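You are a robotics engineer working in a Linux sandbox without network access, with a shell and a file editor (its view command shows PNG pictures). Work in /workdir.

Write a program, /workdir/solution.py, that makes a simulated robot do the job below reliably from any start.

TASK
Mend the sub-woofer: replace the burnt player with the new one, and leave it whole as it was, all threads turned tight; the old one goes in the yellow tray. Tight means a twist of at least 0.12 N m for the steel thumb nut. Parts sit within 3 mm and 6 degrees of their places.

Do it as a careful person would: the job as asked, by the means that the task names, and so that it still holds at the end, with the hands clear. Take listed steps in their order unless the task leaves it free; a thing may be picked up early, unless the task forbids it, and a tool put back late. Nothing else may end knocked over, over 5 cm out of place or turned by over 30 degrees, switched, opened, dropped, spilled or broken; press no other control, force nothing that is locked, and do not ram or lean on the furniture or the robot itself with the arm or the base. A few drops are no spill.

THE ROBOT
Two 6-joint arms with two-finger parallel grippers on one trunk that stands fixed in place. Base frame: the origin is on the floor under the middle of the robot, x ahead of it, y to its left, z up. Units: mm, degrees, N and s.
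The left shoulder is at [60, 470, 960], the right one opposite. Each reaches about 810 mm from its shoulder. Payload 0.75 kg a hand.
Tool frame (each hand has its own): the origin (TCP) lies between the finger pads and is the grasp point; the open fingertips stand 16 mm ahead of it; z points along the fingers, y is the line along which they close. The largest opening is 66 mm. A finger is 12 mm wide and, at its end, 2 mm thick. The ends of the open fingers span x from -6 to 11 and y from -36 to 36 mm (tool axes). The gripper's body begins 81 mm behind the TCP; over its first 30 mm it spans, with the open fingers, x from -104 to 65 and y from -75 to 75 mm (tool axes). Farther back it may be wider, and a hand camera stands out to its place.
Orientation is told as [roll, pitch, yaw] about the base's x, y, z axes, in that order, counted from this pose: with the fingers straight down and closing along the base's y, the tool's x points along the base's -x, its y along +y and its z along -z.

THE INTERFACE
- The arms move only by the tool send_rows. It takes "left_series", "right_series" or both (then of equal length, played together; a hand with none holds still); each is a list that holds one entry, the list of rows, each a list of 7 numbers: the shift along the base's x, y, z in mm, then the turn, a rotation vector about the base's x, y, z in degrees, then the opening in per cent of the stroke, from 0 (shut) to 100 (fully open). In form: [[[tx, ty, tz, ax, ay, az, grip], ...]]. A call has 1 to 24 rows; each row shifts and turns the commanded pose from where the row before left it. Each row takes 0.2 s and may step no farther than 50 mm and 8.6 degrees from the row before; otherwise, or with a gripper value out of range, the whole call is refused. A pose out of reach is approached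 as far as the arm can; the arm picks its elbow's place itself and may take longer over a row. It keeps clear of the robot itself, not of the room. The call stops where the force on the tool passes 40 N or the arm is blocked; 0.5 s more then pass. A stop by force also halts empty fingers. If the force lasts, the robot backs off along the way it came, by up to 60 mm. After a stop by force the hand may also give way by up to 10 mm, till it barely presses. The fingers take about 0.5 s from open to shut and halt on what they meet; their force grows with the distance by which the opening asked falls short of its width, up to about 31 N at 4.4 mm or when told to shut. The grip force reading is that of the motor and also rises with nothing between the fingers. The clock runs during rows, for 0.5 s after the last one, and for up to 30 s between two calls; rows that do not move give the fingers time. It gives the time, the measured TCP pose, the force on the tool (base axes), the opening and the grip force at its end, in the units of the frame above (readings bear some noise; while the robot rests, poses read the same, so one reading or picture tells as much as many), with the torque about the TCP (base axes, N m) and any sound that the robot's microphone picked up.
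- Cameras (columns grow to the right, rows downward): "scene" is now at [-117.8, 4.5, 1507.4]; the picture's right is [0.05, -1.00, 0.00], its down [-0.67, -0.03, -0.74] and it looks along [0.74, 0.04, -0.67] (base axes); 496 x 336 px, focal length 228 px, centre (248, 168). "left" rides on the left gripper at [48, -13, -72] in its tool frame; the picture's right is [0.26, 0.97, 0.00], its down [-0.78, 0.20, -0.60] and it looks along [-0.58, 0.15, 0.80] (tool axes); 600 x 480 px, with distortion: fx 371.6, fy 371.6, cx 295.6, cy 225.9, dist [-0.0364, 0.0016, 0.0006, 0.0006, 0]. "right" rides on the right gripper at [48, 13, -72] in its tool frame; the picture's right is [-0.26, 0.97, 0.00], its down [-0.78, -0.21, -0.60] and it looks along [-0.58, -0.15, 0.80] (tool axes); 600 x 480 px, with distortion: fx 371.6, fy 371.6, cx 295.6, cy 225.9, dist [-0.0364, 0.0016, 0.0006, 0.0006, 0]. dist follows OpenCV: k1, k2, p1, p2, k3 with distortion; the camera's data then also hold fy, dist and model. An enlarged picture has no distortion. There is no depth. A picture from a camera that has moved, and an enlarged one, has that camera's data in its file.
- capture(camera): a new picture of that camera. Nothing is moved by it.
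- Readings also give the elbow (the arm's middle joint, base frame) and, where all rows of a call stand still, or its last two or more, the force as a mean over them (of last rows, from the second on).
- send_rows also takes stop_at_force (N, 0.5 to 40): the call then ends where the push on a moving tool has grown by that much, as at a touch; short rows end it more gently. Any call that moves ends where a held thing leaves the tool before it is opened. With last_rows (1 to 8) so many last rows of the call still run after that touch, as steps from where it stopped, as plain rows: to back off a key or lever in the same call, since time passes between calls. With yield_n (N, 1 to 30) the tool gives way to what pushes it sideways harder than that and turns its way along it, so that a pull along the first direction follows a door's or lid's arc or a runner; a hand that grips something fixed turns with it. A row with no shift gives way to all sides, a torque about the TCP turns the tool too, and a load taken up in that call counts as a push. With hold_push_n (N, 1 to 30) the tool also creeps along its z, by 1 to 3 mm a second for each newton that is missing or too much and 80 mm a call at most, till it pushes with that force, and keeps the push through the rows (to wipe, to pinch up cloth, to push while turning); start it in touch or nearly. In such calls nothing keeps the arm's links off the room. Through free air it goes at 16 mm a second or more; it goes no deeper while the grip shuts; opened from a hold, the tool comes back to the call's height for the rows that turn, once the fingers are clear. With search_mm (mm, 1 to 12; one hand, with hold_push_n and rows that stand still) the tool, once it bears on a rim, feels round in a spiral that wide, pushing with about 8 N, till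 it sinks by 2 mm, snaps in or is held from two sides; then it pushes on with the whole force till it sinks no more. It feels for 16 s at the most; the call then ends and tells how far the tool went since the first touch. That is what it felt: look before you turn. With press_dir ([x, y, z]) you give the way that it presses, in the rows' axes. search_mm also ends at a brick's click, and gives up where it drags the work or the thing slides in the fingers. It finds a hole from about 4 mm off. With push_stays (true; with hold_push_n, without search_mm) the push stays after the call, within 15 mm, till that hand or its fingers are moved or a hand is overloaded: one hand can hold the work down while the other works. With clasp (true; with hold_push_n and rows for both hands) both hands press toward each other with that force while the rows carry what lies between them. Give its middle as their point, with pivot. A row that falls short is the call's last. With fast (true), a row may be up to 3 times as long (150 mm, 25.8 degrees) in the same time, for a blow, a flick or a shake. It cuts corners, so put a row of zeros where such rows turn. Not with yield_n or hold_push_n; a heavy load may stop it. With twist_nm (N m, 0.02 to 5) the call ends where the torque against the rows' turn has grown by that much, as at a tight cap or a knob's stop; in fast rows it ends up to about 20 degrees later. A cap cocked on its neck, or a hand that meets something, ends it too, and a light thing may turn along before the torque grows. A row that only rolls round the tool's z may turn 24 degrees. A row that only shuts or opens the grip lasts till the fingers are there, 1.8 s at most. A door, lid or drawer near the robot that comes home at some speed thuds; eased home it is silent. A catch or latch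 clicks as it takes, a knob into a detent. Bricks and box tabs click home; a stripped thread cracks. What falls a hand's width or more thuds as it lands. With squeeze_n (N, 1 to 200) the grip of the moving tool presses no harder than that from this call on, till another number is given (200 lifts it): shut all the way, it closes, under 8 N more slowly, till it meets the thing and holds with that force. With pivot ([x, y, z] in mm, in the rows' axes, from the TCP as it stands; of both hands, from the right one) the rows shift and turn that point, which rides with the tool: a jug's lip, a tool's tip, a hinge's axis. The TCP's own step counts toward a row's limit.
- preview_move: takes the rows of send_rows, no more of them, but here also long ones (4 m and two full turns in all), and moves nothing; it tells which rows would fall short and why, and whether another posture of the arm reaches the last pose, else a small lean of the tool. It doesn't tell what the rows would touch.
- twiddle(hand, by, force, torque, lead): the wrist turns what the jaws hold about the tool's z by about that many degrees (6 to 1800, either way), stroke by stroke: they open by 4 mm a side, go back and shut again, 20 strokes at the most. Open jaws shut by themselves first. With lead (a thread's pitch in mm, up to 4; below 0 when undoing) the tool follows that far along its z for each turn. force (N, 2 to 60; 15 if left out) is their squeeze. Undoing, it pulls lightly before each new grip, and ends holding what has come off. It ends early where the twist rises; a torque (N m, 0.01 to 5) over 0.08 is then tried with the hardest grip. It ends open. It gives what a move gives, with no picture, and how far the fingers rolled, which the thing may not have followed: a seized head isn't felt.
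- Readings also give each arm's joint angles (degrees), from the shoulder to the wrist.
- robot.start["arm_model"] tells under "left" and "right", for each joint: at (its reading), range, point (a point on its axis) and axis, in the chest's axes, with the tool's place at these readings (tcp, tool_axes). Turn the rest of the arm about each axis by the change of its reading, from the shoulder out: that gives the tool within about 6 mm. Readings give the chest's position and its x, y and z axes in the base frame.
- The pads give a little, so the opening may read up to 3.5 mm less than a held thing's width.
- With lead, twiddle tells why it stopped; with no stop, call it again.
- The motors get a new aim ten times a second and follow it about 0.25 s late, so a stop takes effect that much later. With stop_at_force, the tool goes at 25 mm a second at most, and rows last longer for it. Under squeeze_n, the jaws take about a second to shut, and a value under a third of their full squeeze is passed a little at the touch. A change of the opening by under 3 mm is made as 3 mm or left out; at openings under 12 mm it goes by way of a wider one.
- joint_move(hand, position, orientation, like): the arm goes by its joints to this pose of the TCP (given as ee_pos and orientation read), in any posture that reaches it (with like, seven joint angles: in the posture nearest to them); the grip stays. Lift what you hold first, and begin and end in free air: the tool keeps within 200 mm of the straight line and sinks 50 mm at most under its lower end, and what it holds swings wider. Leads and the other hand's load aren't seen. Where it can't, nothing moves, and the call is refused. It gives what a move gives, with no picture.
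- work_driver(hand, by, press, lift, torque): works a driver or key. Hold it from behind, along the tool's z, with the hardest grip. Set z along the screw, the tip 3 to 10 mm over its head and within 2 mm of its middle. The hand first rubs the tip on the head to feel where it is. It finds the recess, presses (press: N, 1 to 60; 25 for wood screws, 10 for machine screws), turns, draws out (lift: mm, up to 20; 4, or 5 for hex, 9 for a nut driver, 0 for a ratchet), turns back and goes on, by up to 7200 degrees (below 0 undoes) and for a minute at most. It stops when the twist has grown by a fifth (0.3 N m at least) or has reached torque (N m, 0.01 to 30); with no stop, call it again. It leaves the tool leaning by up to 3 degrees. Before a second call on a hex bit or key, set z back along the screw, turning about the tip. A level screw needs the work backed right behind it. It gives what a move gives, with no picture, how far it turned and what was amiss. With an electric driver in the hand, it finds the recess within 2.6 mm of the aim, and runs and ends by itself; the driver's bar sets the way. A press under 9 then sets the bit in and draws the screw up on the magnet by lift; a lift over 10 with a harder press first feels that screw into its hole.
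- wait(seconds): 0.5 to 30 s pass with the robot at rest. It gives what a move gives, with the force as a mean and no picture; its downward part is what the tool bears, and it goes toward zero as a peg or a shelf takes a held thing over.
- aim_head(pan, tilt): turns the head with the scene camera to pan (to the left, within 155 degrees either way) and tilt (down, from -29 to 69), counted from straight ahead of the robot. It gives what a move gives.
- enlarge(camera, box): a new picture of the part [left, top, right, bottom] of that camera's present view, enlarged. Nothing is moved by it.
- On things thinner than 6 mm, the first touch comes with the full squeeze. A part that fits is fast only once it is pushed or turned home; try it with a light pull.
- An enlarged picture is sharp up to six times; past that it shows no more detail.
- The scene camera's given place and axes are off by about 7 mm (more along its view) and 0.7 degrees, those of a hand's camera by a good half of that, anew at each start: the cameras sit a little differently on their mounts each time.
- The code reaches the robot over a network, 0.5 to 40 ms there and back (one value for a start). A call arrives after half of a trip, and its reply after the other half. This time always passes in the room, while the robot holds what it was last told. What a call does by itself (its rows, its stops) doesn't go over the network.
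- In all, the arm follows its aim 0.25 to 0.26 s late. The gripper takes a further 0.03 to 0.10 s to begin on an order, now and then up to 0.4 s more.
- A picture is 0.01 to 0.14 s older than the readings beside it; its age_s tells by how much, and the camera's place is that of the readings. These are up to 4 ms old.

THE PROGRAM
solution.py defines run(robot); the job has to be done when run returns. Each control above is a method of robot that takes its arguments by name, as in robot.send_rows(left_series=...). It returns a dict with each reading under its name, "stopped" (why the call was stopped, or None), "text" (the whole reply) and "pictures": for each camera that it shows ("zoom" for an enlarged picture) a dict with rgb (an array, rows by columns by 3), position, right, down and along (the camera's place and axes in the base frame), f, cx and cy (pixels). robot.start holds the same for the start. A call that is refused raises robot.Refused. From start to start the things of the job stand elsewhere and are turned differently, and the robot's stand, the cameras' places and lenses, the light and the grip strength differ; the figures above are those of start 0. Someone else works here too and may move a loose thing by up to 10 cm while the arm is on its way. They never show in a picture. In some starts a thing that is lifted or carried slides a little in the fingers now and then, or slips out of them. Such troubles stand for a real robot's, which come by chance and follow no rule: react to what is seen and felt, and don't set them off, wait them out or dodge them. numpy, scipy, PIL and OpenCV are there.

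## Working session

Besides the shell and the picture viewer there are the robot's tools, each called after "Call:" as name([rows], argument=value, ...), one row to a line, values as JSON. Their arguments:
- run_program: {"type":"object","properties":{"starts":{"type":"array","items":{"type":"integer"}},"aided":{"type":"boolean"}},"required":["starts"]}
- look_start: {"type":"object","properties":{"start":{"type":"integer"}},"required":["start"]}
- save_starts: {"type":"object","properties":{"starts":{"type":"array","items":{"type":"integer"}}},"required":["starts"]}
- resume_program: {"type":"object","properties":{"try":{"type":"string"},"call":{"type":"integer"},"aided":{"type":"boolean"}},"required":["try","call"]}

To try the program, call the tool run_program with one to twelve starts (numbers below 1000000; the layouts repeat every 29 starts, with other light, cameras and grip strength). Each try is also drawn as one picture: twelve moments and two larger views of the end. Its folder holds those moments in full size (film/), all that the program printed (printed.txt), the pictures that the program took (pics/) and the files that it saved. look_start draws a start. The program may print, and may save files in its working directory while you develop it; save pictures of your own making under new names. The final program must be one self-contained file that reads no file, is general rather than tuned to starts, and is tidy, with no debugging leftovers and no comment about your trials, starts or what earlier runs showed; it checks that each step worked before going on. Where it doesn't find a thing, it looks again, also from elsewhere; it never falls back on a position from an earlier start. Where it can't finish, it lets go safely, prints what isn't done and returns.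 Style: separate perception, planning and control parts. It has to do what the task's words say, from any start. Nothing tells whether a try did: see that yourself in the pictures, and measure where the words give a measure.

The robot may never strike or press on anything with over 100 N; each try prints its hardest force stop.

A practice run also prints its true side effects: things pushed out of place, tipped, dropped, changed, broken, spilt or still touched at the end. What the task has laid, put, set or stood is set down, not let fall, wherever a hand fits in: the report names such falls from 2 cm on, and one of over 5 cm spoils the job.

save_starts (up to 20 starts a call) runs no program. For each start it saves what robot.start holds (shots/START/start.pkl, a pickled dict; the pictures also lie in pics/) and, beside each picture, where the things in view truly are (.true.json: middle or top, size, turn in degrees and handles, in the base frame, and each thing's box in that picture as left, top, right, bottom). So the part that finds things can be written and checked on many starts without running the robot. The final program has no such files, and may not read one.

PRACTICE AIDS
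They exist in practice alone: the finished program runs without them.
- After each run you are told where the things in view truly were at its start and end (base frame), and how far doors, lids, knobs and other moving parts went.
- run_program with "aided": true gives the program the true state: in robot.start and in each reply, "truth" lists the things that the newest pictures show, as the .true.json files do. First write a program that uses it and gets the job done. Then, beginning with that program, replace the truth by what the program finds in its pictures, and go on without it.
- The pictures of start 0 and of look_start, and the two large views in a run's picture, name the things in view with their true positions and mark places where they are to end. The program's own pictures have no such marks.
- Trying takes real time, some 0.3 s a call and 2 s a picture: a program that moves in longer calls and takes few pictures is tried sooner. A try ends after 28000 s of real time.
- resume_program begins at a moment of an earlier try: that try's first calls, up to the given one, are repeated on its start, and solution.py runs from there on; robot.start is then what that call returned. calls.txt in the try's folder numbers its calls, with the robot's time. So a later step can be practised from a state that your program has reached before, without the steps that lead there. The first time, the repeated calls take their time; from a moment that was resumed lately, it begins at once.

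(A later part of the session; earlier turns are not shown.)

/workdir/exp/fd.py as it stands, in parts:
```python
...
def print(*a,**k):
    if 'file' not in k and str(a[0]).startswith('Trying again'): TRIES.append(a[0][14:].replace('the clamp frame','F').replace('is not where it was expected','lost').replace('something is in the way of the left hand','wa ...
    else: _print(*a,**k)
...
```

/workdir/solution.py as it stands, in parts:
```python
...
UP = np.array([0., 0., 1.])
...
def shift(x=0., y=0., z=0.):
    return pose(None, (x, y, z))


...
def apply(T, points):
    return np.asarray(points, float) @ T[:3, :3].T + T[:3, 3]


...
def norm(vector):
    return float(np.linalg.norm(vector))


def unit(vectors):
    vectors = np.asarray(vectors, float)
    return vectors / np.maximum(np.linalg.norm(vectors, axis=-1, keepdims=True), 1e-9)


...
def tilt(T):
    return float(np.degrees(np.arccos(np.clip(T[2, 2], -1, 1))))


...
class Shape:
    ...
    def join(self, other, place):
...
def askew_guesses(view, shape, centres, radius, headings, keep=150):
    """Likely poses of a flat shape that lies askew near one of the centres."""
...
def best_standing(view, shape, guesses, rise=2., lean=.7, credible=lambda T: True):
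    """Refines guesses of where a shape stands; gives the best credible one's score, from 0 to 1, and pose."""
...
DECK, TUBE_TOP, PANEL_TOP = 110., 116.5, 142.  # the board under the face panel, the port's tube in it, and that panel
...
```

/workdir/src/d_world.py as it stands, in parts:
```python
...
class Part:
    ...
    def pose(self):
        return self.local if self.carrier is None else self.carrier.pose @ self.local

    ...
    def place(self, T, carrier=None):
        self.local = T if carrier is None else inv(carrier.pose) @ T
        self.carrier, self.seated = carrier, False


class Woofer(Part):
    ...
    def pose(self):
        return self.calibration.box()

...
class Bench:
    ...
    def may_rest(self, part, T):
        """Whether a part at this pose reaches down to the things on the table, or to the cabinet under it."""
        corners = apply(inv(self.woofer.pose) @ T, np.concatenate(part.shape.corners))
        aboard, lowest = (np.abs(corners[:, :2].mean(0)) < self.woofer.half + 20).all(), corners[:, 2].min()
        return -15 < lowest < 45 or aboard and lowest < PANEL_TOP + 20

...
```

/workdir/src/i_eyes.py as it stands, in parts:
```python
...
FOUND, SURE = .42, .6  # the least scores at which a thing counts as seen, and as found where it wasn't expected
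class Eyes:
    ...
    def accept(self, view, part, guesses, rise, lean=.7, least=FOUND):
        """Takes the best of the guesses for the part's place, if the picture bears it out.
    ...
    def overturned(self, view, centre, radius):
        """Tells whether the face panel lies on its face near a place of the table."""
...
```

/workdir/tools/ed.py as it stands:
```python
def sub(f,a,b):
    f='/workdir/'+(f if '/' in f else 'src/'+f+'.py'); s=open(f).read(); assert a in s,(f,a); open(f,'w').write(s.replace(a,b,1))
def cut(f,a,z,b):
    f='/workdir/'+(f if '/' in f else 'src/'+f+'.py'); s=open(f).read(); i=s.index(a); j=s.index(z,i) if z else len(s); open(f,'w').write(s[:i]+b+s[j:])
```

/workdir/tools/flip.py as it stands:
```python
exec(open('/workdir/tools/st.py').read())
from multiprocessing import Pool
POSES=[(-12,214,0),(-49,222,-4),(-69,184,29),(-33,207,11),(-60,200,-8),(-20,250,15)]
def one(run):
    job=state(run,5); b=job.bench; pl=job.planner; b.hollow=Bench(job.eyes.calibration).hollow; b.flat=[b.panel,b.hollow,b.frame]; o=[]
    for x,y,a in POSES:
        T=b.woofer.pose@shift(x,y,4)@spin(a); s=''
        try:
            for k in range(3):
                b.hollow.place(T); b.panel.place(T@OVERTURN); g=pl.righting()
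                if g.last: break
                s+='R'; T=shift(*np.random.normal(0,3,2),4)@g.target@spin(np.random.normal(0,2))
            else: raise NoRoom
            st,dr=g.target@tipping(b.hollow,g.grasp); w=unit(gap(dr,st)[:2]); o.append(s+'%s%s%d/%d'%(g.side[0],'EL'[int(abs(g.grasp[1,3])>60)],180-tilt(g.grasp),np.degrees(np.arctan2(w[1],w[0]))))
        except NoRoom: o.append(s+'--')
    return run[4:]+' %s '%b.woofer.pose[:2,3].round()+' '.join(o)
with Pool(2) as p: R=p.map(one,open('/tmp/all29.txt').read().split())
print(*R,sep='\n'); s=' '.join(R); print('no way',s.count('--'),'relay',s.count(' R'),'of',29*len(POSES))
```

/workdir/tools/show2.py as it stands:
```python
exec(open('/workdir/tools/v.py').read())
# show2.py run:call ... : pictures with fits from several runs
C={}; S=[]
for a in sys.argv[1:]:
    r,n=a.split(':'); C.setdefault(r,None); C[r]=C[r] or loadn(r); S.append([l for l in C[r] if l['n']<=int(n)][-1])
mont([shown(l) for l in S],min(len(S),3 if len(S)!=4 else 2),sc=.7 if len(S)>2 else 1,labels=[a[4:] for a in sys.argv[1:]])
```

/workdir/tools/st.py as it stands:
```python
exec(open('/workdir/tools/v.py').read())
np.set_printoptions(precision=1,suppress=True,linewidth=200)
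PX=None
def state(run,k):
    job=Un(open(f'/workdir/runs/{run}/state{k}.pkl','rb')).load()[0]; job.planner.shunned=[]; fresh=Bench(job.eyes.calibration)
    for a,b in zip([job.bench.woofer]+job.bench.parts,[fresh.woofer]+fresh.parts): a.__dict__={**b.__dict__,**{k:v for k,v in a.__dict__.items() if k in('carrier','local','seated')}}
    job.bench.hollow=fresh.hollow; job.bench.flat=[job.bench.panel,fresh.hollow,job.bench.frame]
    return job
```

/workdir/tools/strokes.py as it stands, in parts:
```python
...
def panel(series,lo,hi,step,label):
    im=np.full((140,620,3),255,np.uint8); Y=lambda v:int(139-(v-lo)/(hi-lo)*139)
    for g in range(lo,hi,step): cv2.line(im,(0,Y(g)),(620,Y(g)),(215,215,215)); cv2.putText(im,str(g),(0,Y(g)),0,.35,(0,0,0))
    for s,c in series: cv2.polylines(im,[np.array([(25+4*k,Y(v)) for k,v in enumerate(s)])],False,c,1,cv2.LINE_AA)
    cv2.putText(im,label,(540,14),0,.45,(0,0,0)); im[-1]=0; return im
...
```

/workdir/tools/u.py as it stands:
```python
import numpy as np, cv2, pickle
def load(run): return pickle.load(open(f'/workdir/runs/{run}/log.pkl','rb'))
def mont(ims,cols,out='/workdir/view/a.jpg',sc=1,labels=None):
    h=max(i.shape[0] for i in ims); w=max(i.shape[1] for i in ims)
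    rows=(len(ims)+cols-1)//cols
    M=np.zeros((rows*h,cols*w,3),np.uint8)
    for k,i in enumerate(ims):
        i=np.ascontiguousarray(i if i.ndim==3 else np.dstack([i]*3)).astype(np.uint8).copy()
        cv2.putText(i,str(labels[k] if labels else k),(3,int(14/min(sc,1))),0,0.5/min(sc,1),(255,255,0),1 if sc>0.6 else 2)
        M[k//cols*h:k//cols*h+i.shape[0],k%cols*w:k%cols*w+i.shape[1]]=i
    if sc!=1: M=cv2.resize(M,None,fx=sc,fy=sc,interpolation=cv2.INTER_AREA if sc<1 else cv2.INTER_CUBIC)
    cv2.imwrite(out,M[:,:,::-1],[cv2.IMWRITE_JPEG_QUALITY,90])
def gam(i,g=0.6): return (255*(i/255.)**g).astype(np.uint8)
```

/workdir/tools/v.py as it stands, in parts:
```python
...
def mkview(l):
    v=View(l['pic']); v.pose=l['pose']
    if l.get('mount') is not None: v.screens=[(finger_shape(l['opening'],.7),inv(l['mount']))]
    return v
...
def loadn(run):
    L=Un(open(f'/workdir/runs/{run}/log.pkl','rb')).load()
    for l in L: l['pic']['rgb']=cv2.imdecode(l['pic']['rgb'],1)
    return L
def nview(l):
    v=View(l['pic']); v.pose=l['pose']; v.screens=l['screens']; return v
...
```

```bash
cd /workdir && diff -r old/src_069 src | head -400; cat /tmp/h8.py
```

```text
diff -r old/src_069/b_vision.py src/b_vision.py
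372c372
< def askew_guesses(view, shape, centres, radius, headings, keep=150):
---
> def askew_guesses(view, shape, centres, radius, headings, steepest, keep=150):
377c377
<         for roll, pitch in grid(np.arange(-60, 61, 15), np.arange(-30, 31, 15)):
---
>         for roll, pitch in grid(np.arange(-60, 61, 15), np.arange(-steepest, steepest + 1, 15)):
diff -r old/src_069/c_shapes.py src/c_shapes.py
13a14
> OVERTURN = pose(turn((180, 0, 0)), (0, 0, 32))  # between the face panel and the hollow that it is when overturned
69a71,86
>     return shape
> 
> 
> def hollow_shape():
>     """The face panel when it lies on its face."""
>     shape = Shape(2.5)
>     shape.rect(-105, 105, -75, 75, 32)
>     shape.rect(-103, 103, -73, 73, 2, 1)
>     shape.rect(-67.5, 7.5, 25.5, 50.5, 2, -1)
>     shape.circle(*PORT, 2, 21.5, -1)
>     for x, y in SHAFTS:
>         shape.circle(x, -y, 2, 5, -1)
>     for side in (-1, 1):
>         shape.block(-105, 105, *sorted((73 * side, 75 * side)), 0, 32)
>         shape.block(*sorted((103 * side, 105 * side)), -75, 75, 0, 32)
>     shape.paint(GREY, grid((-85, 20, 90), (-55, 10, 60)), 2)
diff -r old/src_069/d_world.py src/d_world.py
101c101,102
<         self.flat = [self.panel, self.frame]
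---
>         self.hollow = Part("overturned face panel", hollow_shape(), hold=(0, 0, 8), width=2.4, clearance=34)
>         self.flat = [self.panel, self.hollow, self.frame]
144a146
>         but = self.panel if but is self.hollow else but
diff -r old/src_069/e_model.py src/e_model.py
52,53c52
<     def bend(self, tool):
<         """The angle between forearm and hand. Near zero, the hand can only lean in the arm's own plane."""
---
>     def forearm(self, tool):
57,58c56,65
<         forearm = np.cos(pitch) * self.outward(self.wrist(tool)) + np.sin(pitch) * UP
<         return np.degrees(np.arccos(np.clip((forearm * tool[..., :3, 2]).sum(-1), -1, 1)))
---
>         return np.cos(pitch) * self.outward(self.wrist(tool)) + np.sin(pitch) * UP
> 
>     def bend(self, tool):
>         """The angle between forearm and hand. Near zero, the hand can only lean in the arm's own plane."""
>         return np.degrees(np.arccos(np.clip((self.forearm(tool) * tool[..., :3, 2]).sum(-1), -1, 1)))
> 
>     def wrist_roll(self, tool):
>         """The angle of the last joint."""
>         x, y = ((self.forearm(tool) * tool[..., :3, axis]).sum(-1) for axis in (0, 1))
>         return np.degrees(np.arctan2(y, -x))
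diff -r old/src_069/g_plan.py src/g_plan.py
8a9
> PANEL_CENTROID = 25.  # how high over its rim the face panel's weight acts
79a81,100
> def wall_grasps(hollow, leans):
>     """The tool's poses on the four walls of the overturned face panel. A tool that leans far takes
>     a wall near the corner, so that the next wall can't catch behind the fingers' roots."""
>     x, y = hollow.half - 1
>     walls = (shift(y=y), x), (shift(y=-y), x), (shift(x) @ spin(90), y), (shift(-x) @ spin(90), y)
>     holds = [wall @ shift(np.round(hold[0, 2]) * (48 - half)) @ hold for wall, half in walls for hold in grasps(hollow, leans)[0]]
>     return np.array(holds), np.zeros(len(holds))
> 
> 
> def tipping(hollow, hold):
>     """Two poses of a tool that holds the overturned face panel, in the frame in which that is to lie face up:
>     where it has stood the panel on one edge, past its balance, and where it has drawn out and let the other edge down."""
>     tool = OVERTURN @ hold
>     way = unit(tool[:3, 2] * (1, 1, 0))
>     half, axis = np.abs(way[:2]) @ hollow.half, np.cross(UP, way)
>     balance = np.degrees(np.arctan2(half, PANEL_CENTROID))
>     stood = shift(*half * way) @ pose(turn((balance - 11) * axis)) @ shift(*-half * way) @ tool
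>     return stood, moved(stood, np.r_[-(half + 35 + stood[:3, 3] @ way) * way + (62 - stood[2, 3]) * UP, 25 * axis])
> 
> 
160c181
<             fine &= np.abs(arm.bend(raised) - 65) < 45 - min(spare, 0) / 2
---
>             fine &= (np.abs(arm.bend(raised) - 65) < 45 - min(spare, 0) / 2) & (np.abs(arm.wrist_roll(tools)) < 165)
196c217
<         choices = [grasps(part, LEANS)]
---
>         choices = [wall_grasps(part, (-20, 0, 20)) if part is self.bench.hollow else grasps(part, LEANS)]
251a273,293
> 
>     def righting(self):
>         """The next leg of the way by which the overturned face panel gets face up onto the bare table:
>         the last one tips it over, and one before it lays it where a leaning hand can get at it."""
>         hollow, panel, box = self.bench.hollow, self.bench.panel, self.bench.woofer.pose
>         self.booked.clear()
>         relief, spots = Relief(self.bench, panel), self.free_spots(panel, range(0, 360, 15), 6)
>         spots = spots[spots[:, 0, 3] < box[0, 3] + 90]  # the cabinet may hide things behind it
>         holds = wall_grasps(hollow, (-47, -40, -33, 33, 40, 47))[0]
>         put = sum(self.eased_costs(hollow, spots, (np.array(tools), 0), relief)
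>                   for tools in zip(*[tipping(hollow, hold) for hold in holds]))
>         put += self.eased_costs(panel, spots, grasps(panel, LEANS), relief).min((1, 2), keepdims=True)
>         put += 60 * ~relief.has_room(panel, spots, 20)[:, None, None]
>         total = self.eased_costs(hollow, np.r_[[hollow.pose], spots], (holds, 0), relief) + put.min(0, initial=np.inf)
>         if np.isinf(total[0].min()):
>             prices = total[1:].min((1, 2))
>             leg = self.leg(hollow, spots[np.isfinite(prices)], prices[np.isfinite(prices)] / 4)
>             leg.last = False
>             return leg
>         arm, grasp = np.unravel_index(total[0].argmin(), total[0].shape)
>         return Leg(self.sides[arm], np.eye(4), holds[grasp], 0, spots[put[:, arm, grasp].argmin()], True)
diff -r old/src_069/h_hand.py src/h_hand.py
88c88
<             if self.load and self.opening < self.load.width - 6:
---
>             if self.load and self.opening < max(self.load.width - 6, 1):
112c112,113
<             hanging = max(TIP, self.pose[2, 3] - apply(self.load.pose, np.concatenate(self.load.shape.corners))[:, 2].min())
---
>             corners = apply(self.load.local, np.concatenate(self.load.shape.corners))
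>             hanging = max(TIP, *(-corners @ self.pose[2, :3]), *(-corners @ goal[2, :3]))
diff -r old/src_069/i_eyes.py src/i_eyes.py
185a186
>         panel = part is self.bench.panel
187,188c188,198
<         guesses = askew_guesses(view, part.shape, centres, radius, np.arange(0, part.period, 5))
<         return self.accept(view, part, guesses, 10, 8, SURE)
---
>         guesses = askew_guesses(view, part.shape, centres, radius, np.arange(0, part.period, 5), 45 if panel else 30)
>         return self.accept(view, part, guesses, 10, 8, FOUND if panel else SURE) or panel and self.overturned(view, centre, radius)
> 
>     def overturned(self, view, centre, radius):
>         """Tells whether the face panel lies on its face near a place of the table."""
>         hollow = self.bench.hollow
>         guesses = overhead_guesses(view, hollow.shape, centre + 8 * UP, radius + 80, range(0, 360, 5))
>         if not self.accept(view, hollow, guesses, 6, 6):
>             return False
>         self.bench.panel.place(hollow.pose @ OVERTURN)
>         return True
diff -r old/src_069/j_skills.py src/j_skills.py
26c26,27
<         self.eyes.confirm(hand, part)
---
>         if part is not self.bench.hollow:  # its walls hide its marks from a leaning hand
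>             self.eyes.confirm(hand, part)
176a178,202
> 
>     def turn_over(self):
>         """Stands the overturned face panel on an edge, and lets it slide down the fingers till it lies face up.
>         Where there is no room for that, it is first laid elsewhere."""
>         hollow, panel = self.bench.hollow, self.bench.panel
>         with suppress(Lost):
>             if not hollow.held:
>                 self.eyes.locate(self.call_hand(self.planner.worker), hollow)
>                 hollow.leg = self.planner.righting()
>                 self.pick(self.call_hand(hollow.leg.side), hollow, hollow.leg.grasp)
>             hand, leg = hollow.carrier, hollow.leg
>             low, drawn = leg.target @ (tipping(hollow, leg.grasp) if leg.last else [leg.grasp] * 2)
>             hand.travel(shift(z=35) @ low)
>             hand.sink(low)
>             hand.ease(0)
>             hand.load = None
>             hollow.place(leg.target)
>             panel.place(leg.target)
>             with suppress(Mishap):
>                 hand.set_grip(hollow.gape)
>                 hand.send(split(gap(drawn, low), 12) + [STILL] * 2)
>             hand.withdraw()
>         self.eyes.find_again(panel)
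>         if tilt(panel.pose) > 90:
>             raise Mishap("the face panel still lies on its face")
diff -r old/src_069/k_job.py src/k_job.py
48a49,50
>                 if tilt(self.bench.panel.pose) > 90:
>                     self.skills.turn_over()
exec(open('/workdir/tools/st.py').read())
from multiprocessing import Pool
import time,os
def one(run):
    if not os.path.exists('/workdir/runs/%s/log.pkl'%run): return ''
    job=state(run,5); b=job.bench; e=job.eyes; o=[]; last=-99; k=0; _b=best_standing; SC=[]
    for l in loadn(run):
        t=[t for t in l['truth'] or [] if 'face panel' in t['name'] and 'centre' in t]
        if not t or not l['tag'].endswith('left') or not 20<t[0].get('tilt',0): continue
        t=t[0]
        if l['n']-last>30: k=0; o.append('|%d'%t['tilt'])
        last=l['n']; k+=1
        if k>3 or len(o)>13: continue
        v=nview(l); v.screens=mkview(l).screens; b.panel.place(shift(0,0,2000)); b.hollow.place(shift(0,0,2000))
        axis=v.pose[:3,:3]@unit((0,-.24,1)); c=v.pose[:3,3]+axis*(790-v.pose[2,3])/axis[2]; c[2]=b.table
        r=e.search(v,b.panel,c,120); o.append('%d/%d'%(norm(apply(b.panel.pose,(0,0,20))-t['centre']),tilt(b.panel.pose)) if r else '-')
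    return run+' '+' '.join(o)
runs=['070_start3143','070_start3137','070_start3150','070_start3134','070_start3146']+['064_start%d'%n for n in (3103,3107,3111,3116,3130,3127,3118)]
with Pool(2) as p: print(*p.map(one,runs,1),sep='\n')
```

```bash
cd /workdir && sed -n 120,285p src/i_eyes.py
```

```text
        frame = inv(calibration.mount(hand.side))

        def best_fit(reach):
            expected = inv(view.pose) @ calibration.box()
            starts = [expected] + (swivel_guesses(view, shape, expected, reach) if reach else [])
            return max((refine(view, shape, expected, frame, (20, 20, 20, 6, 6, 6) if not doubt else (8, 8, 3, 1, 1, 4), start)
                        for start in starts), key=lambda fit: fit.merit)

        fit = best_fit(0)
        if fit.merit < .62 or not doubt:
            fit = best_fit(70)
        if fit.merit < FOUND:
            box = self.spot_woofer(view, calibration.box()[:3, 3], 140, 2)
            if box is not None:
                calibration.move_box(box)
                fit = best_fit(20)
        if fit.merit < FOUND:
            raise Lost(self.bench.woofer)
        sighting = hand.side, hand.read, hand.joints, fit, frame
        calibration.doubt_box(doubt, doubt / 2)
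        if calibration.surprise(*sighting) > 6:
            calibration.doubt_box(15, 6)
        calibration.learn(*sighting)
        whole.pose = hand.pose @ calibration.mount(hand.side)
        return whole

    def inspect(self, hand):
        """Measures the sub-woofer from where all of it is in view."""
        self.sight(hand, self.look_at(hand, apply(self.calibration.box(), PANEL_TOP * UP), 210))

    # ---- loose parts

    def accept(self, view, part, guesses, rise, lean=.7, least=FOUND):
        """Takes the best of the guesses for the part's place, if the picture bears it out.
        Less will do where it is just as believed, so that a part may be half hidden."""
        def credible(T):
            facing = T[:3, 2] @ unit(view.pose[:3, 3] - T[:3, 3])  # seen edge-on, a flat part suits any straight line
            return part not in self.bench.flat or facing > .35 and self.bench.may_rest(part, T)

        others = [other.pose[:3, 3] for other in self.bench.resting(part) if other.width == part.width]
        guesses = [guess for guess in guesses if all(norm(guess[:3, 3] - other) > 14 for other in others)]
        score, T = best_standing(view, part.shape, guesses, rise, lean, credible)
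        unmoved = T is not None and part.pose is not None and norm(gap(T, part.pose)[:6 if part.period else 3]) < 4
        if score < least - .12 * unmoved:
            return False
        T = level(T) @ slope(T) if part in self.bench.flat else level(T)
        if part.pose is not None and part.period < 360:
            change = heading(T) - heading(part.pose)
            T = T @ spin((wrap(change, part.period) if part.period else 0) - change)
        aboard = T[2, 3] > self.bench.table + DECK - 10 and part is not self.bench.panel
        part.place(T, self.bench.woofer if aboard else None)
        return True

    def spot(self, view, part, centre, radius):
        """Looks for a part that stands within the radius of the centre and at its level, or that lies as before."""
        guesses = overhead_guesses(view, part.shape, centre, radius, np.arange(0, part.period or 1, 5))
        if part.pose is not None:
            guesses.append(level(pose(part.pose[:3, :3], np.r_[part.pose[:2, 3], centre[2]])))
        if part not in self.bench.flat:
            return self.accept(view, part, guesses, .3)
        return self.accept(view, part, guesses + guesses_near(view, part.shape, part.pose), 1, 2, (FOUND + SURE) / 2)

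    def search(self, view, part, centre, radius):
        """Looks for a part at every level over a place of the table, and for a flat one also askew."""
        if part not in self.bench.flat:
            return any(self.spot(view, part, centre + floor * UP, radius) for floor in self.bench.floors(part))
        panel = part is self.bench.panel
        centres = [centre + height * UP for height in (0, 28, 55, DECK + 2, DECK + 25)]
        guesses = askew_guesses(view, part.shape, centres, radius, np.arange(0, part.period, 5), 45 if panel else 30)
        return self.accept(view, part, guesses, 10, 8, FOUND if panel else SURE) or panel and self.overturned(view, centre, radius)

    def overturned(self, view, centre, radius):
        """Tells whether the face panel lies on its face near a place of the table."""
        hollow = self.bench.hollow
        guesses = overhead_guesses(view, hollow.shape, centre + 8 * UP, radius + 80, range(0, 360, 5))
        if not self.accept(view, hollow, guesses, 6, 6):
            return False
        self.bench.panel.place(hollow.pose @ OVERTURN)
        return True

    def confirm(self, hand, part):
        """Measures a thing from close by, where it is believed to be."""
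        view = self.through(hand)
        if self.bench.woofer in (part, part.carrier):
            view = self.sight(hand, view).behind(player for player in (self.bench.old, self.bench.new) if player.seated)
        loose = part is not self.bench.woofer and not part.seated
        if loose and not self.accept(view, part, guesses_near(view, part.shape, part.pose), 2):
            raise Lost(part)

    def locate(self, hand, part):
        """Looks for a part from well above the place where it was last seen."""
        place = self.bench.footing(part)
        if not self.spot(self.look_at(hand, place + part.height * UP, 200 + part.half[0]), part, place, 120):
            raise Lost(part)

    def review(self, near):
        """Has the scene camera check the loose things that someone may have moved to or from a place."""
        for part in (self.bench.tray, self.bench.new):
            place = self.bench.footing(part)
            if part.carrier is None and norm(place - near) < 300 and not self.spot(self.scene(place, 170), part, place, 120):
                self.seek(part, place)

    def find_again(self, part):
        """Looks for a thing that has gone: first from over its last place, then everywhere."""
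        bench, place = self.bench, part.pose[:3, 3]
        hand = min(self.hands.values(), key=lambda hand: norm(hand.pose[:3, 3] - place))
        if hand.load:
            return self.seek(part, place)
        if part is not bench.panel and norm(bench.off_seat(part)[:2]) < 30 and self.in_seat(hand, part):
            return
        centre = np.r_[place[:2], bench.table]
        stations = (0, 0), (60, 10), (-60, 10)
        views = (self.look_at(hand, centre + 50 * UP, 230 + part.half[0], *station) for station in stations)
        if not any(self.search(view, part, centre, 120) for view in views):
            self.seek(part, place)
        off = bench.off_seat(part)
        if norm(off[:2]) < 12 and (not part.period or part is bench.panel and off[2] < 6):
            bench.seat(part, THREAD_LENGTH * (part in bench.nuts))

    def in_seat(self, hand, part):
        """Finds the sub-woofer anew, and tells whether the part is in its seat there."""
        bench, place = self.bench, part.pose
        try:
            view = self.sight(hand, self.look_at(hand, np.r_[place[:2, 3], bench.table + DECK], 190))
        except Lost:
            self.seek(bench.woofer, place[:3, 3])
            return True
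        if part is bench.woofer:
            return True
        if not part.seated:
            bench.seat(part, THREAD_LENGTH * (part in bench.nuts))
        score, T = best_standing(view, part.shape, [part.pose])
        if score < FOUND - .1 or norm(gap(T, part.pose)[:3]) > 3:
            part.place(place)
        return part.seated

    def seek(self, part, near):
        """Searches the whole table for a thing."""
        for view, centre, radius in self.views_around(near):
            if part is self.bench.woofer:
                box = self.spot_woofer(view, centre, radius + 100, 2)
                if box is not None:
                    return self.calibration.move_box(box)
            elif self.search(view, part, centre, radius):
                return
        raise Mishap(f"the {part.name} was not found")

    def check_load(self, hand, part, held, standing=False):
        """How a part sits between the fingers. One view tells little of its depth, but while the
        part is still standing its height is known, and later it can only have slid downward."""
        view, camera = self.through(hand, of_load=True), inv(self.calibration.mount(hand.side))
        pads = shift(1.5, 0, TIP - 4)
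        if standing:
            spread, starts = (2.5, .6, .15, .4, .6, 1.5), grid((0, -3, 3), [0], [0], [0])
        elif part is self.bench.panel:
            spread, starts = (1, .3, 2, 2, 5, 4), grid([0], (0, 3), (0, -5, 5), (0, -3, 3, -6, 6))
        elif part.period:
            spread, starts = (2, .3, 2, 1, 5, 1.5), grid((0, -3, 3), (0, 3, 6), (0, -5, 5), [0])
        else:
            spread, starts = (.3, .2, 1, .2, .4, 1), grid([0], (0, 2.5, 5), [0], [0])
        starts = [camera @ pads @ motion((x, 0, z, 0, swing, roll)) @ inv(pads) @ held for x, z, swing, roll in starts]
        fit = max((refine(view, part.shape, camera @ held, camera @ pads, spread, start) for start in starts),
                  key=lambda fit: fit.merit)
        return inv(camera) @ fit.T if fit.merit > .37 else held
```

```bash
cd /workdir && sed -n 330,419p src/b_vision.py; cat tools/st.py; cat exp/pd.py
```

```text
        self.eye, self.face = view.pose[:3, 3] - centre, face

        extent = np.linalg.norm(self.marks[:, :2], axis=1).max()
        self.size = max(extent / 24, 1.2)  # of a cell, in mm
        self.cells, self.spare = int(radius / self.size) + 1, int(1.4 * extent / self.size)
        steps = np.arange(-(self.cells + self.spare) * cell, (self.cells + self.spare) * cell + 1) * self.size / cell
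        rgb, seen = view.overhead(centre[0] + steps, centre[1] + steps, centre[2] + face)
        maps = np.r_[edge_maps(rgb, cell), colours(cv2.blur(rgb, (cell, cell))[::cell, ::cell], view.white)]
        maps[:, ~seen[::cell, ::cell]] = .15
        self.windows = np.lib.stride_tricks.sliding_window_view(maps.astype(np.float32), (2 * self.cells + 1,) * 2, (1, 2))

    def flattened(self, points):
        """Where the camera sees points on the level of the face."""
        return self.eye + (points - self.eye) * (self.face - self.eye[2]) / (points[:, 2:] - self.eye[2])

    def scores(self, R):
        """How well the shape, turned by R, suits each place."""
        marks, count = self.flattened(self.marks @ R.T), len(self.signs)
        along = self.flattened((self.marks[:count] + self.tangents) @ R.T) - marks[:count]
        layers = np.r_[sectors(along[:, 1::-1] * (-1, 1), self.signs), 24 + self.tints]
        x, y = np.clip(np.round(marks[:, :2] / self.size).astype(int) + self.spare, 0, 2 * self.spare).T
        return np.tensordot(self.weights.astype(np.float32), self.windows[layers, y, x], 1)

    def place(self, cell):
        return np.r_[(np.array(cell[::-1]) - self.cells) * self.size, 0]


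def overhead_guesses(view, shape, centre, radius, headings, keep=10):
    """Likely poses of a shape that stands on a level surface near the centre."""
    stencil = Stencil(view, shape, centre, radius)
    scores = np.array([stencil.scores(turn(angle * UP)) for angle in headings])
    best = scores.max(0)
    peaks = sorted(np.argwhere(best >= cv2.dilate(best, np.ones((7, 7)))), key=lambda at: -best[tuple(at)])
    return [shift(*centre + stencil.place((y, x))) @ spin(headings[scores[:, y, x].argmax()]) for y, x in peaks[:keep]]


def guesses_near(view, shape, T):
    """Likely poses of a shape that lies within a centimetre of T, and slopes like it."""
    guesses = overhead_guesses(view, shape, T[:3, 3], 10, heading(T) + np.arange(-8, 9, 4), 3)
    return [guess @ slope(T) for guess in guesses + [shift(*aside) @ level(T) for aside in grid((0, -4, 4), (0, -4, 4))]]


def askew_guesses(view, shape, centres, radius, headings, steepest, keep=150):
    """Likely poses of a flat shape that lies askew near one of the centres."""
    found = []
    for centre in centres:
        stencil = Stencil(view, shape, centre, radius)
        for roll, pitch in grid(np.arange(-60, 61, 15), np.arange(-steepest, steepest + 1, 15)):
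            peaks = []
            for R in Rotation.from_euler("xyz", grid([roll], [pitch], headings), degrees=True).as_matrix():
                if R[:, 2] @ unit(stencil.eye) > .45:
                    scores = stencil.scores(R)
                    peaks.append((scores.max(), stencil, R, centre + stencil.place(divmod(scores.argmax(), len(scores)))))
            found += sorted(peaks, key=lambda peak: -peak[0])[:2]
    guesses = []
    for _, stencil, R, place in sorted(found, key=lambda peak: -peak[0])[:keep]:
        seen, T = apply(inv(view.pose), place + stencil.flattened(stencil.marks @ R.T)), inv(view.pose) @ pose(R, place)
        rotation, place = cv2.solvePnPRefineLM(stencil.marks, seen[:, :2] / seen[:, 2:], np.eye(3), None,
                                               np.radians(rotvec(T)), T[:3, 3].copy())
        guesses.append(view.pose @ pose(turn(np.degrees(rotation.ravel())), place.ravel()))
    return guesses


def best_standing(view, shape, guesses, rise=2., lean=.7, credible=lambda T: True):
    """Refines guesses of where a shape stands; gives the best credible one's score, from 0 to 1, and pose."""
    best, back = (0., None), inv(view.pose)
    for guess in guesses:
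        fit = refine(view, shape, back @ guess, back @ shift(*guess[:3, 3]), (10, 10, rise, lean, lean, 10),
                     widths=(4, 3, 2, 1.5, 1, 1))
        score = fit.support / (fit.count + .1 * len(shape.points)) * colour_match(view, shape, fit.T)
        if score > best[0] and credible(view.pose @ fit.T):
            best = score, view.pose @ fit.T
    return best


def fit_fingers(views, shapes, told):
    """Fits the tool's pose in its camera to the fingers at several openings; gives a score and the pose."""
    def fit_all(views, T, widths):
        merits = []
        for view, shape in zip(views, shapes):
            fit = refine(view, shape, told, np.eye(4), (4, 4, 4, .4, .4, .4), T, widths)
            T, widths, merits = fit.T, widths[-3:], merits + [fit.merit]
        return np.mean(merits), T

    plain = [view.silhouettes() for view in views]
    score, T = max((fit_all(plain, told @ shift(*start), (12, 8, 6, 4, 3, 2, 1.5, 1.5))
                    for start in grid(*[(0, -6, 6)] * 3)), key=lambda found: found[0])
    return score, fit_all(views, T, (1.5, 1, 1, 1))[1]


exec(open('/workdir/tools/v.py').read())
np.set_printoptions(precision=1,suppress=True,linewidth=200)
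PX=None
def state(run,k):
    job=Un(open(f'/workdir/runs/{run}/state{k}.pkl','rb')).load()[0]; job.planner.shunned=[]; fresh=Bench(job.eyes.calibration)
    for a,b in zip([job.bench.woofer]+job.bench.parts,[fresh.woofer]+fresh.parts): a.__dict__={**b.__dict__,**{k:v for k,v in a.__dict__.items() if k in('carrier','local','seated')}}
    job.bench.hollow=fresh.hollow; job.bench.flat=[job.bench.panel,fresh.hollow,job.bench.frame]
    return job
STOP=5; ATTEMPTS=7; RNG=np.random.default_rng(); ARMED=[]
def after(job):
    for n in range(2):
        CTX.append('5'); say('STEP off'); ARMED[:]=[1]; job.attempt(job.park,job.bench.panel)
        CTX.append('16'); say('STEP on'); ARMED[:]=[1]; job.attempt(job.push_on,job.bench.panel,(12,0,32)); tru('panel')
    print('cycles done')
@hook(Hand,'come_down')
def _(f,h,way,aim):
    if h.load and ARMED and len(way)>14:
        B=inv(h.calibration.box()); T=inv(h.read)@h.load.pose; c=np.array([norm((B@w@T)[:2,3]) for w in way])
        if c.min()<45 and c.max()>170:
            ARMED.clear(); want=RNG.uniform(70,125)
            i=int(np.abs(c-want).argmin()) if want<60 else next(k for k in range(len(c)-1) if (c[k]-want)*(c[k+1]-want)<=0)
            if want>=60:
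                i+=1; d=(want-c[i-1])/(c[i]-c[i-1]); way=list(way); step=gap(way[i],way[i-1])
                way[i-1:i+3]=[moved(way[i-1],step*(d+k)) for k in (-1,0,1,2)] if norm(gap(way[i-1],way[i-2])[:2])>20 or d>.5 else way[i-1:i+3]
            aims=[h.aim]+list(way[:i+3]); steps=[]; grips=[]
            for k,(a,b) in enumerate(zip(aims,aims[1:])):
                s=split(gap(b,a),48); steps+=s; grips+=[h.grip if k<=i else 100.]*len(s)
            g=h.grip; say('** DROP at %.0f'%want)
            if len(steps)>20: h.send(steps[:-20],grips[:-20]); steps,grips=steps[-20:],grips[-20:]
            h.send(steps+[STILL]*4,grips+[100.]+[g]*3)
    return f(h,way,aim)
@hook(Eyes,'find_again')
def _(f,s,p):
    try: f(s,p)
    finally:
        t=[t for t in PX.truth or [] if p.name[-5:] in t['name'] and 'centre' in t]; B=inv(s.bench.woofer.pose)
        if p in s.bench.flat: say('** found',apply(B@p.pose,p.height/2*UP).round(),round(tilt(p.pose)),'true',*[(apply(B,t['centre']).round().tolist(),t.get('tilt')) for t in t])
_run=run
def run(robot):
    _run(robot); raise SystemExit('dev')
_say=say
def say(*a):
    if 'MISHAP' in str(a[0]): print('%4d %4.0f'%(PX.n,PX.t),*a,file=FULL,flush=True)
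    else: _say(*a)

EYES=[]
def snap(tag):
    e=EYES[0]; v=e.scene(np.r_[e.bench.woofer.pose[:2,3]+(-20,170),790],(170,260)); v.log['tag']='snap '+tag
    t=[t for t in PX.truth or [] if 'face panel' in t['name'] and 'centre' in t]
    say('** snap',tag,*[(t['centre'],t['yaw'],t.get('tilt')) for t in t])
@hook(Skills,'turn_over')
def _(f,s):
    EYES[:]=[s.eyes]
    try: return f(s)
    finally: EYES.clear()
@hook(Planner,'righting')
def _(f,s):
    g=f(s); say('** righting',g.last,g.side,'EL'[int(abs(g.grasp[1,3])>60)],round(180-tilt(g.grasp)),g.target[:2,3].round(),round(heading(g.target))); return g
@hook(Hand,'sink')
def _(f,h,*a,**k):
    if EYES: snap('over')
    r=f(h,*a,**k)
    if EYES: snap('low %.0f w%.1f'%(r,h.opening))
    return r
@hook(Hand,'withdraw')
def _(f,h):
    if EYES: snap('drawn')
    f(h)
@hook(Skills,'lift')
def _(f,s,h,p,*a):
    if EYES: snap('grasped w%.1f'%h.opening)
    f(s,h,p,*a)
```

```bash
cd /workdir && cat > /tmp/h9.py <<'EOF'
exec(open('/workdir/tools/st.py').read())
from multiprocessing import Pool
import time,os
def one(a):
    run,n=a
    job=state(run,5); b=job.bench; e=job.eyes; o=[]
    l=[l for l in loadn(run) if l['n']==n and l['tag'].endswith('left')][0]
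    t=[t for t in l['truth'] or [] if 'face panel' in t['name'] and 'centre' in t][0]
    w=[t for t in l['truth'] or [] if 'woofer' in t['name'] and 'centre' in t]
    v=nview(l); v.screens=mkview(l).screens; b.panel.place(shift(0,0,2000)); b.hollow.place(shift(0,0,2000))
    axis=v.pose[:3,:3]@unit((0,-.24,1)); c=v.pose[:3,3]+axis*(790-v.pose[2,3])/axis[2]; c[2]=b.table
    o.append('true %s tilt %d centre %s box %s / %s'%(t['centre'],t['tilt'],c.round(),b.woofer.pose[:3,3].round(),[x['centre'] for x in w]))
    centres=[c+h*UP for h in (0,28,55,DECK+2,DECK+25)]
    for st in (30,45):
        g=askew_guesses(v,b.panel.shape,centres,120,np.arange(0,360,5),st)
        s,T=best_standing(v,b.panel.shape,g,10,8)
        cred=lambda T: T[:3,2]@unit(v.pose[:3,3]-T[:3,3])>.35 and b.may_rest(b.panel,T)
        s2,T2=best_standing(v,b.panel.shape,g,10,8,cred)
        o.append('  %d: %.2f d%d t%d facing %.2f rest %s | cred %.2f %s'%(st,s,norm(apply(T,(0,0,20))-t['centre']),tilt(T),T[:3,2]@unit(v.pose[:3,3]-T[:3,3]),b.may_rest(b.panel,T),s2,None if T2 is None else int(norm(apply(T2,(0,0,20))-t['centre']))))
    return '%s %d '%a+'\n'.join(o)
with Pool(2) as p: print(*p.map(one,[('064_start3107',253),('064_start3111',250),('064_start3130',288),('064_start3130',290)],1),sep='\n')
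EOF
./mk.sh - >/dev/null; cp old/final_069.py solution.py; cat mk.sh; time python3 /tmp/h9.py; grep -n "may_rest" -A14 src/d_world.py | head -40; grep -n "FOUND\s*[,=]" src/*.py | head -3
```

```text
#!/bin/bash
# mk.sh exp_file|- [run step]: dev build, resuming before that step.  mk.sh final: plain build
cd /workdir
if [ "$1" = final ]; then cat src/*.py | sed -e :a -e '/^\n*$/{$d;N;ba' -e '}' > solution.py; else
cat src/*.py exp/common.py > solution.py; [ "$1" != - ] && cat $1 >> solution.py
if [ -n "$2" ]; then python3 -c "import zlib;print('STATE=',zlib.compress(open('runs/$2/state$3.pkl','rb').read()))" >> solution.py; grep -E "STEP $3 |END" $(ls runs/$2/full.txt runs/$2/printed.txt 2>/dev/null| head -1) | head -1; fi; fi
python3 -m py_compile solution.py
064_start3107 253 true [399.0, 257.0, 831.0] tilt 48 centre [407. 171. 741.] box [417. 140. 741.] / [[399.0, 257.0, 831.0], [418.0, 139.0, 817.0]]
  30: 0.27 d70 t54 facing 0.68 rest True | cred 0.27 70
  45: 0.27 d70 t54 facing 0.68 rest True | cred 0.27 70
064_start3111 250 true [394.0, 271.0, 831.0] tilt 48 centre [413. 188. 739.] box [425. 151. 739.] / [[394.0, 271.0, 831.0], [418.0, 153.0, 817.0]]
  30: 0.23 d94 t54 facing 0.68 rest True | cred 0.23 94
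  45: 0.22 d83 t40 facing 0.83 rest False | cred 0.22 88
064_start3130 288 true [305.0, 219.0, 828.0] tilt 44 centre [373. 276. 740.] box [412. 135. 740.] / [[305.0, 219.0, 828.0], [409.0, 133.0, 817.0]]
  30: 0.49 d15 t44 facing 0.83 rest False | cred 0.18 143
  45: 0.49 d15 t44 facing 0.83 rest False | cred 0.18 90
064_start3130 290 true [305.0, 219.0, 828.0] tilt 44 centre [381. 276. 740.] box [412. 135. 740.] / [[305.0, 219.0, 828.0], [409.0, 133.0, 817.0]]
  30: 0.37 d9 t21 facing 0.94 rest True | cred 0.37 9
  45: 0.37 d9 t21 facing 0.94 rest True | cred 0.37 9
126:    def may_rest(self, part, T):
127-        """Whether a part at this pose reaches down to the things on the table, or to the cabinet under it."""
128-        corners = apply(inv(self.woofer.pose) @ T, np.concatenate(part.shape.corners))
129-        aboard, lowest = (np.abs(corners[:, :2].mean(0)) < self.woofer.half + 20).all(), corners[:, 2].min()
130-        return -15 < lowest < 45 or aboard and lowest < PANEL_TOP + 20
131-
132-    def off_seat(self, part, T=None):
133-        """The shift and the turn by which a part, or a pose of it, is out of its seat."""
134-        return gap(part.pose if T is None else T, self.woofer.pose @ part.seat)
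135-
136-    def assembly(self):
137-        """The cabinet with the parts that are in their seats, as one shape."""
138-        shape = Shape(2.).join(self.woofer.shape, (0, 0, 0))
139-        for part in self.parts:
140-            if part.seated:
src/i_eyes.py:6:FOUND, SURE = .42, .6  # the least scores at which a thing counts as seen, and as found where it wasn't expected
real	0m40.413s
user	1m18.394s
sys	0m0.240s
```

```bash
cd /workdir && python3 tools/show2.py 064_start3107:253 064_start3111:250 064_start3130:288 064_start3130:290 && cat tools/v.py | head -60
```

```text
import sys,glob; sys.path[:0]=['/workdir/tools']
from u import *
exec(''.join(open(f).read() for f in sorted(glob.glob('/workdir/src/*.py'))))
def mkview(l):
    v=View(l['pic']); v.pose=l['pose']
    if l.get('mount') is not None: v.screens=[(finger_shape(l['opening'],.7),inv(l['mount']))]
    return v
def draw(view,shape,T,im=None,col=(255,0,0),up=1,g=.8):
    im=cv2.resize(gam(view.rgb,g),None,fx=up,fy=up,interpolation=cv2.INTER_CUBIC) if im is None else im
    for u in outline(view,shape,T)[1]: cv2.circle(im,tuple(np.round(((u+.5)*up-.5)*16).astype(int)),10,col,-1,cv2.LINE_AA,4)
    return im
def ortho(v,T,x0,x1,y0,y1,z,S=3,g=1):
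    X,Y=np.meshgrid(np.arange(x0,x1,1/S),np.arange(y1,y0,-1/S)); uv=v.project(apply(T,np.dstack([X,Y,X*0+z]))).astype(np.float32)
    o=gam(cv2.remap(v.rgb,uv[...,0],uv[...,1],cv2.INTER_CUBIC),g); st=20 if S<4 else 10
    for x in range(-200,201,st):
        if x0<x<x1: cv2.putText(o,str(x),(int((x-x0)*S)-10,o.shape[0]-3),0,.35,(255,0,255))
        for y in range(-200,201,st): cv2.circle(o,(int((x-x0)*S),int((y1-y)*S)),1,(255,0,255),-1)
    for y in range(-200,201,st): cv2.putText(o,str(y),(1,int((y1-y)*S)+4),0,.35,(255,0,255))
    return o
def truthpose(l,name,k=0):
    t=[t for t in l['truth'] if name in t['name'] and 'centre' in t][k]; return shift(*t['centre'][:2],t['foot_top_z'][0])@spin(t['yaw']+90)
def bundle(make,par,views,Ts,widths=(4,3,2,1.5,1,1),tie=None,ps=(10,3)):
    """fits shape parameters (dict) and per-view poses"""
    keys=list(par); x=np.array([par[k] for k in keys],float)+1e-3*np.arange(len(keys)); x0=x.copy(); Ts=list(Ts); n=len(x); tie=tie or list(range(len(views)))
    def allp(x,eye):
        s=make(**dict(zip(keys,x))); h=s.hides; s.hides=lambda p,e:np.zeros(len(p),bool); return s.edges(eye),h
    for wd in widths:
        m=max(tie)+1; H=np.diag(np.r_[np.full(n,1/25),np.tile([ps[0]**-2.]*3+[ps[1]**-2.]*3,m)]); b=np.r_[(x0-x)/25,np.zeros(6*m)]; sh=[]
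        for v,T,i in zip(views,Ts,tie):
            eye=inv(T)[:3,3]; (P,D,S),h=allp(x,eye); Pc=apply(T,P); uv=v.project(Pc); t=unit(v.project(apply(T,P+.1*D))-uv); nn=np.c_[t[:,1],-t[:,0]]
            ok=~h(P,eye)&v.inside(uv)&~v.screened(Pc)&(Pc[:,2]>15)
            if ok.sum()<5: sh.append(0); continue
            d,w=nearest_edges(v,uv[ok],nn[ok],S[ok],wd*(v.focal[0]/370)**.7); sh.append(w.mean()); J=np.zeros((ok.sum(),len(b)))
            f=lambda Q:((v.project(apply(T,Q))-uv)*nn).sum(1)[ok]/1e-5
            for k in range(n): J[:,k]=f(allp(x+1e-5*np.eye(n)[k],eye)[0][0])
            for k in range(6): J[:,n+6*i+k]=f(apply(motion(1e-5*np.eye(6)[k]),P))
            H+=J.T@(J*w[:,None]); b+=J.T@(w*d)
        dx=np.linalg.solve(H,b); x+=dx[:n]; Ts=[T@motion(dx[n+6*i:n+6*i+6]) for T,i in zip(Ts,tie)]
    sd=np.sqrt(np.diag(np.linalg.inv(H))); print(' '.join('%s=%.2f(%.2f)'%a for a in zip(keys,x,sd)),np.round(sh,2))
    return make(**dict(zip(keys,x))),Ts
class Un(pickle.Unpickler):
    def persistent_load(s,i): return globals()[i]
def loadn(run):
    L=Un(open(f'/workdir/runs/{run}/log.pkl','rb')).load()
    for l in L: l['pic']['rgb']=cv2.imdecode(l['pic']['rgb'],1)
    return L
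def nview(l):
    v=View(l['pic']); v.pose=l['pose']; v.screens=l['screens']; return v
def shown(l):
    v=nview(l); im=gam(v.rgb,.8).copy()
    for (sh,T),c in zip(l['fits'][::-1],((255,0,0),(0,0,255),(255,0,255))): draw(v,sh,T,im,c)
    return im
Shape.bores=[]
```

View /workdir/view/a.jpg

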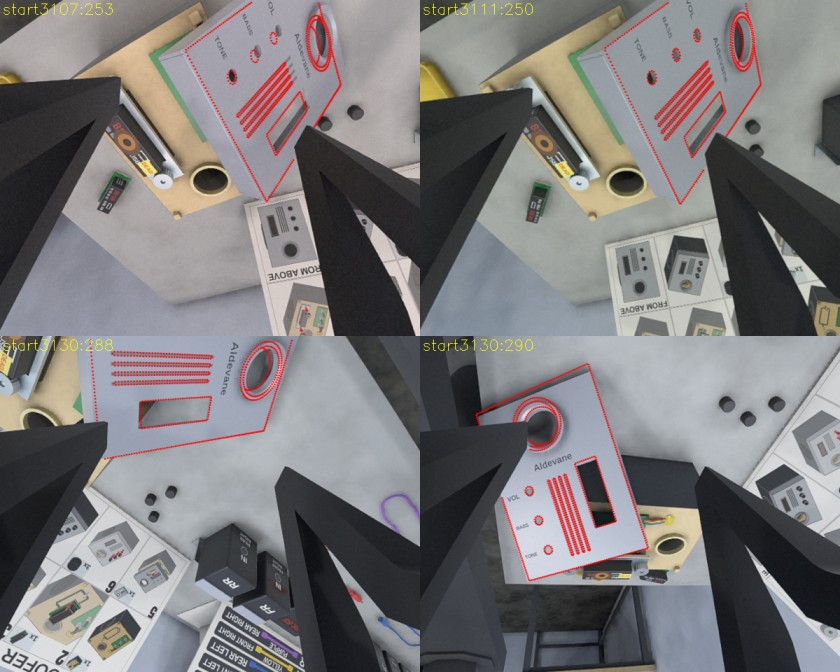

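```bash
cd /workdir && cp old/src_069/b_vision.py src/b_vision.py && python3 - <<'EOF'
exec(open('tools/ed.py').read())
sub('i_eyes','''        panel = part is self.bench.panel
        centres = [centre + height * UP for height in (0, 28, 55, DECK + 2, DECK + 25)]
        guesses = askew_guesses(view, part.shape, centres, radius, np.arange(0, part.period, 5), 45 if panel else 30)
        return self.accept(view, part, guesses, 10, 8, FOUND if panel else SURE) or panel and self.overturned(view, centre, radius)
''','''        centres = [centre + height * UP for height in (0, 28, 55, DECK + 2, DECK + 25)]
        guesses = askew_guesses(view, part.shape, centres, radius, np.arange(0, part.period, 5))
        if part is self.bench.panel:
            return self.accept(view, part, guesses, 10, 8) or self.overturned(view, centre, radius)
        return self.accept(view, part, guesses, 10, 8, SURE)
''')
EOF
(time python3 tools/flip.py | tail -8 | cut -c1-220) 2>&1; cat tools/dry.py | head -40
```

```text
start138 [369.  73.] lE47/75 lE40/75 lL32/90 lE40/75 lE40/75 lE40/75
start81 [424. 151.] RlE40/90 lE47/90 lE47/90 RlE47/90 RlE40/90 RlE47/90
start140 [385. 110.] -- -- -- -- -- --
start112 [440. 164.] lE40/-135 lE40/90 lE47/90 RlE47/90 lE32/90 lL32/119
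start142 [431. 163.] lE40/135 lE40/75 lL40/105 RlL32/105 lE40/135 lE47/135
start85 [412. 138.] RlE40/90 lE40/90 lE47/90 RlE40/90 RRlE40/90 RRlE40/90
start86 [417. 147.] RlE40/90 lE40/90 lE40/90 RlE40/90 lE40/90 RlE40/90
no way 12 relay 72 of 174

real	2m36.756s
user	4m22.793s
sys	0m32.763s
exec(open('/workdir/tools/st.py').read())
ims=[]
for run in sys.argv[1:]:
    job=state(run,1); b=job.bench; P=job.planner; out=[run]
    for p in (b.tray,b.new): p.local[2,3]=b.table
    def lay(part,base,places,prices=0.,loosen=None):
        for k in range(4):
            g=P.leg(part,base.pose@np.array(places) if base else places,prices); part.place(g.target,b.woofer if base is b.woofer and g.last else None)
            if not part.plumb or not g.last or g.side!=P.worker: out.append('%s:%s%d/%d%s'%(part.name[:5],g.side[0],180-tilt(g.grasp),norm(rotvec(g.stance)),'' if g.last else '>'))
            if g.last: return
        raise Mishap('relay')
    def slide(goal): s,h=P.slide(goal); out.append('slide %s %s%d'%(gap(goal,b.woofer.pose)[:2].round(),s[0],180-tilt(h))); job.eyes.calibration.move_box(goal@shift(62,3)@spin(8)@shift(-66,0)); out.append('sl%d'%P.arms[P.worker].slack(b.woofer.pose@shift(z=26)@b.nuts[1].seat@grasps(b.nuts[1])[0][0]))
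    job.eyes.review=job.eyes.locate=lambda *a:None; job.lay=lay; job.skills.slide=slide; H=None
    try:
        for n,f,a in job.steps()[1:10]: f(*a)
        H=Relief(b).heights
        for p in (b.new,b.frame,*b.nuts,b.panel,*b.knobs): lay(p,b.woofer,[p.seat@spin(a) for a in range(0,360,p.period or 180)]); b.seat(p)
        if norm(gap(job.home,b.woofer.pose))>12: slide(job.home)
    except Mishap as m: out.append('FAIL %s'%m)
    print(P.worker[0],*out); H=P.booked_relief(None).heights if H is None else H
    ims.append(np.swapaxes(np.clip(np.sqrt(H)*20,0,255).astype(np.uint8),0,1)[::-1,::-1][:,:520])
mont(ims,4,sc=.6,labels=sys.argv[1:])
```

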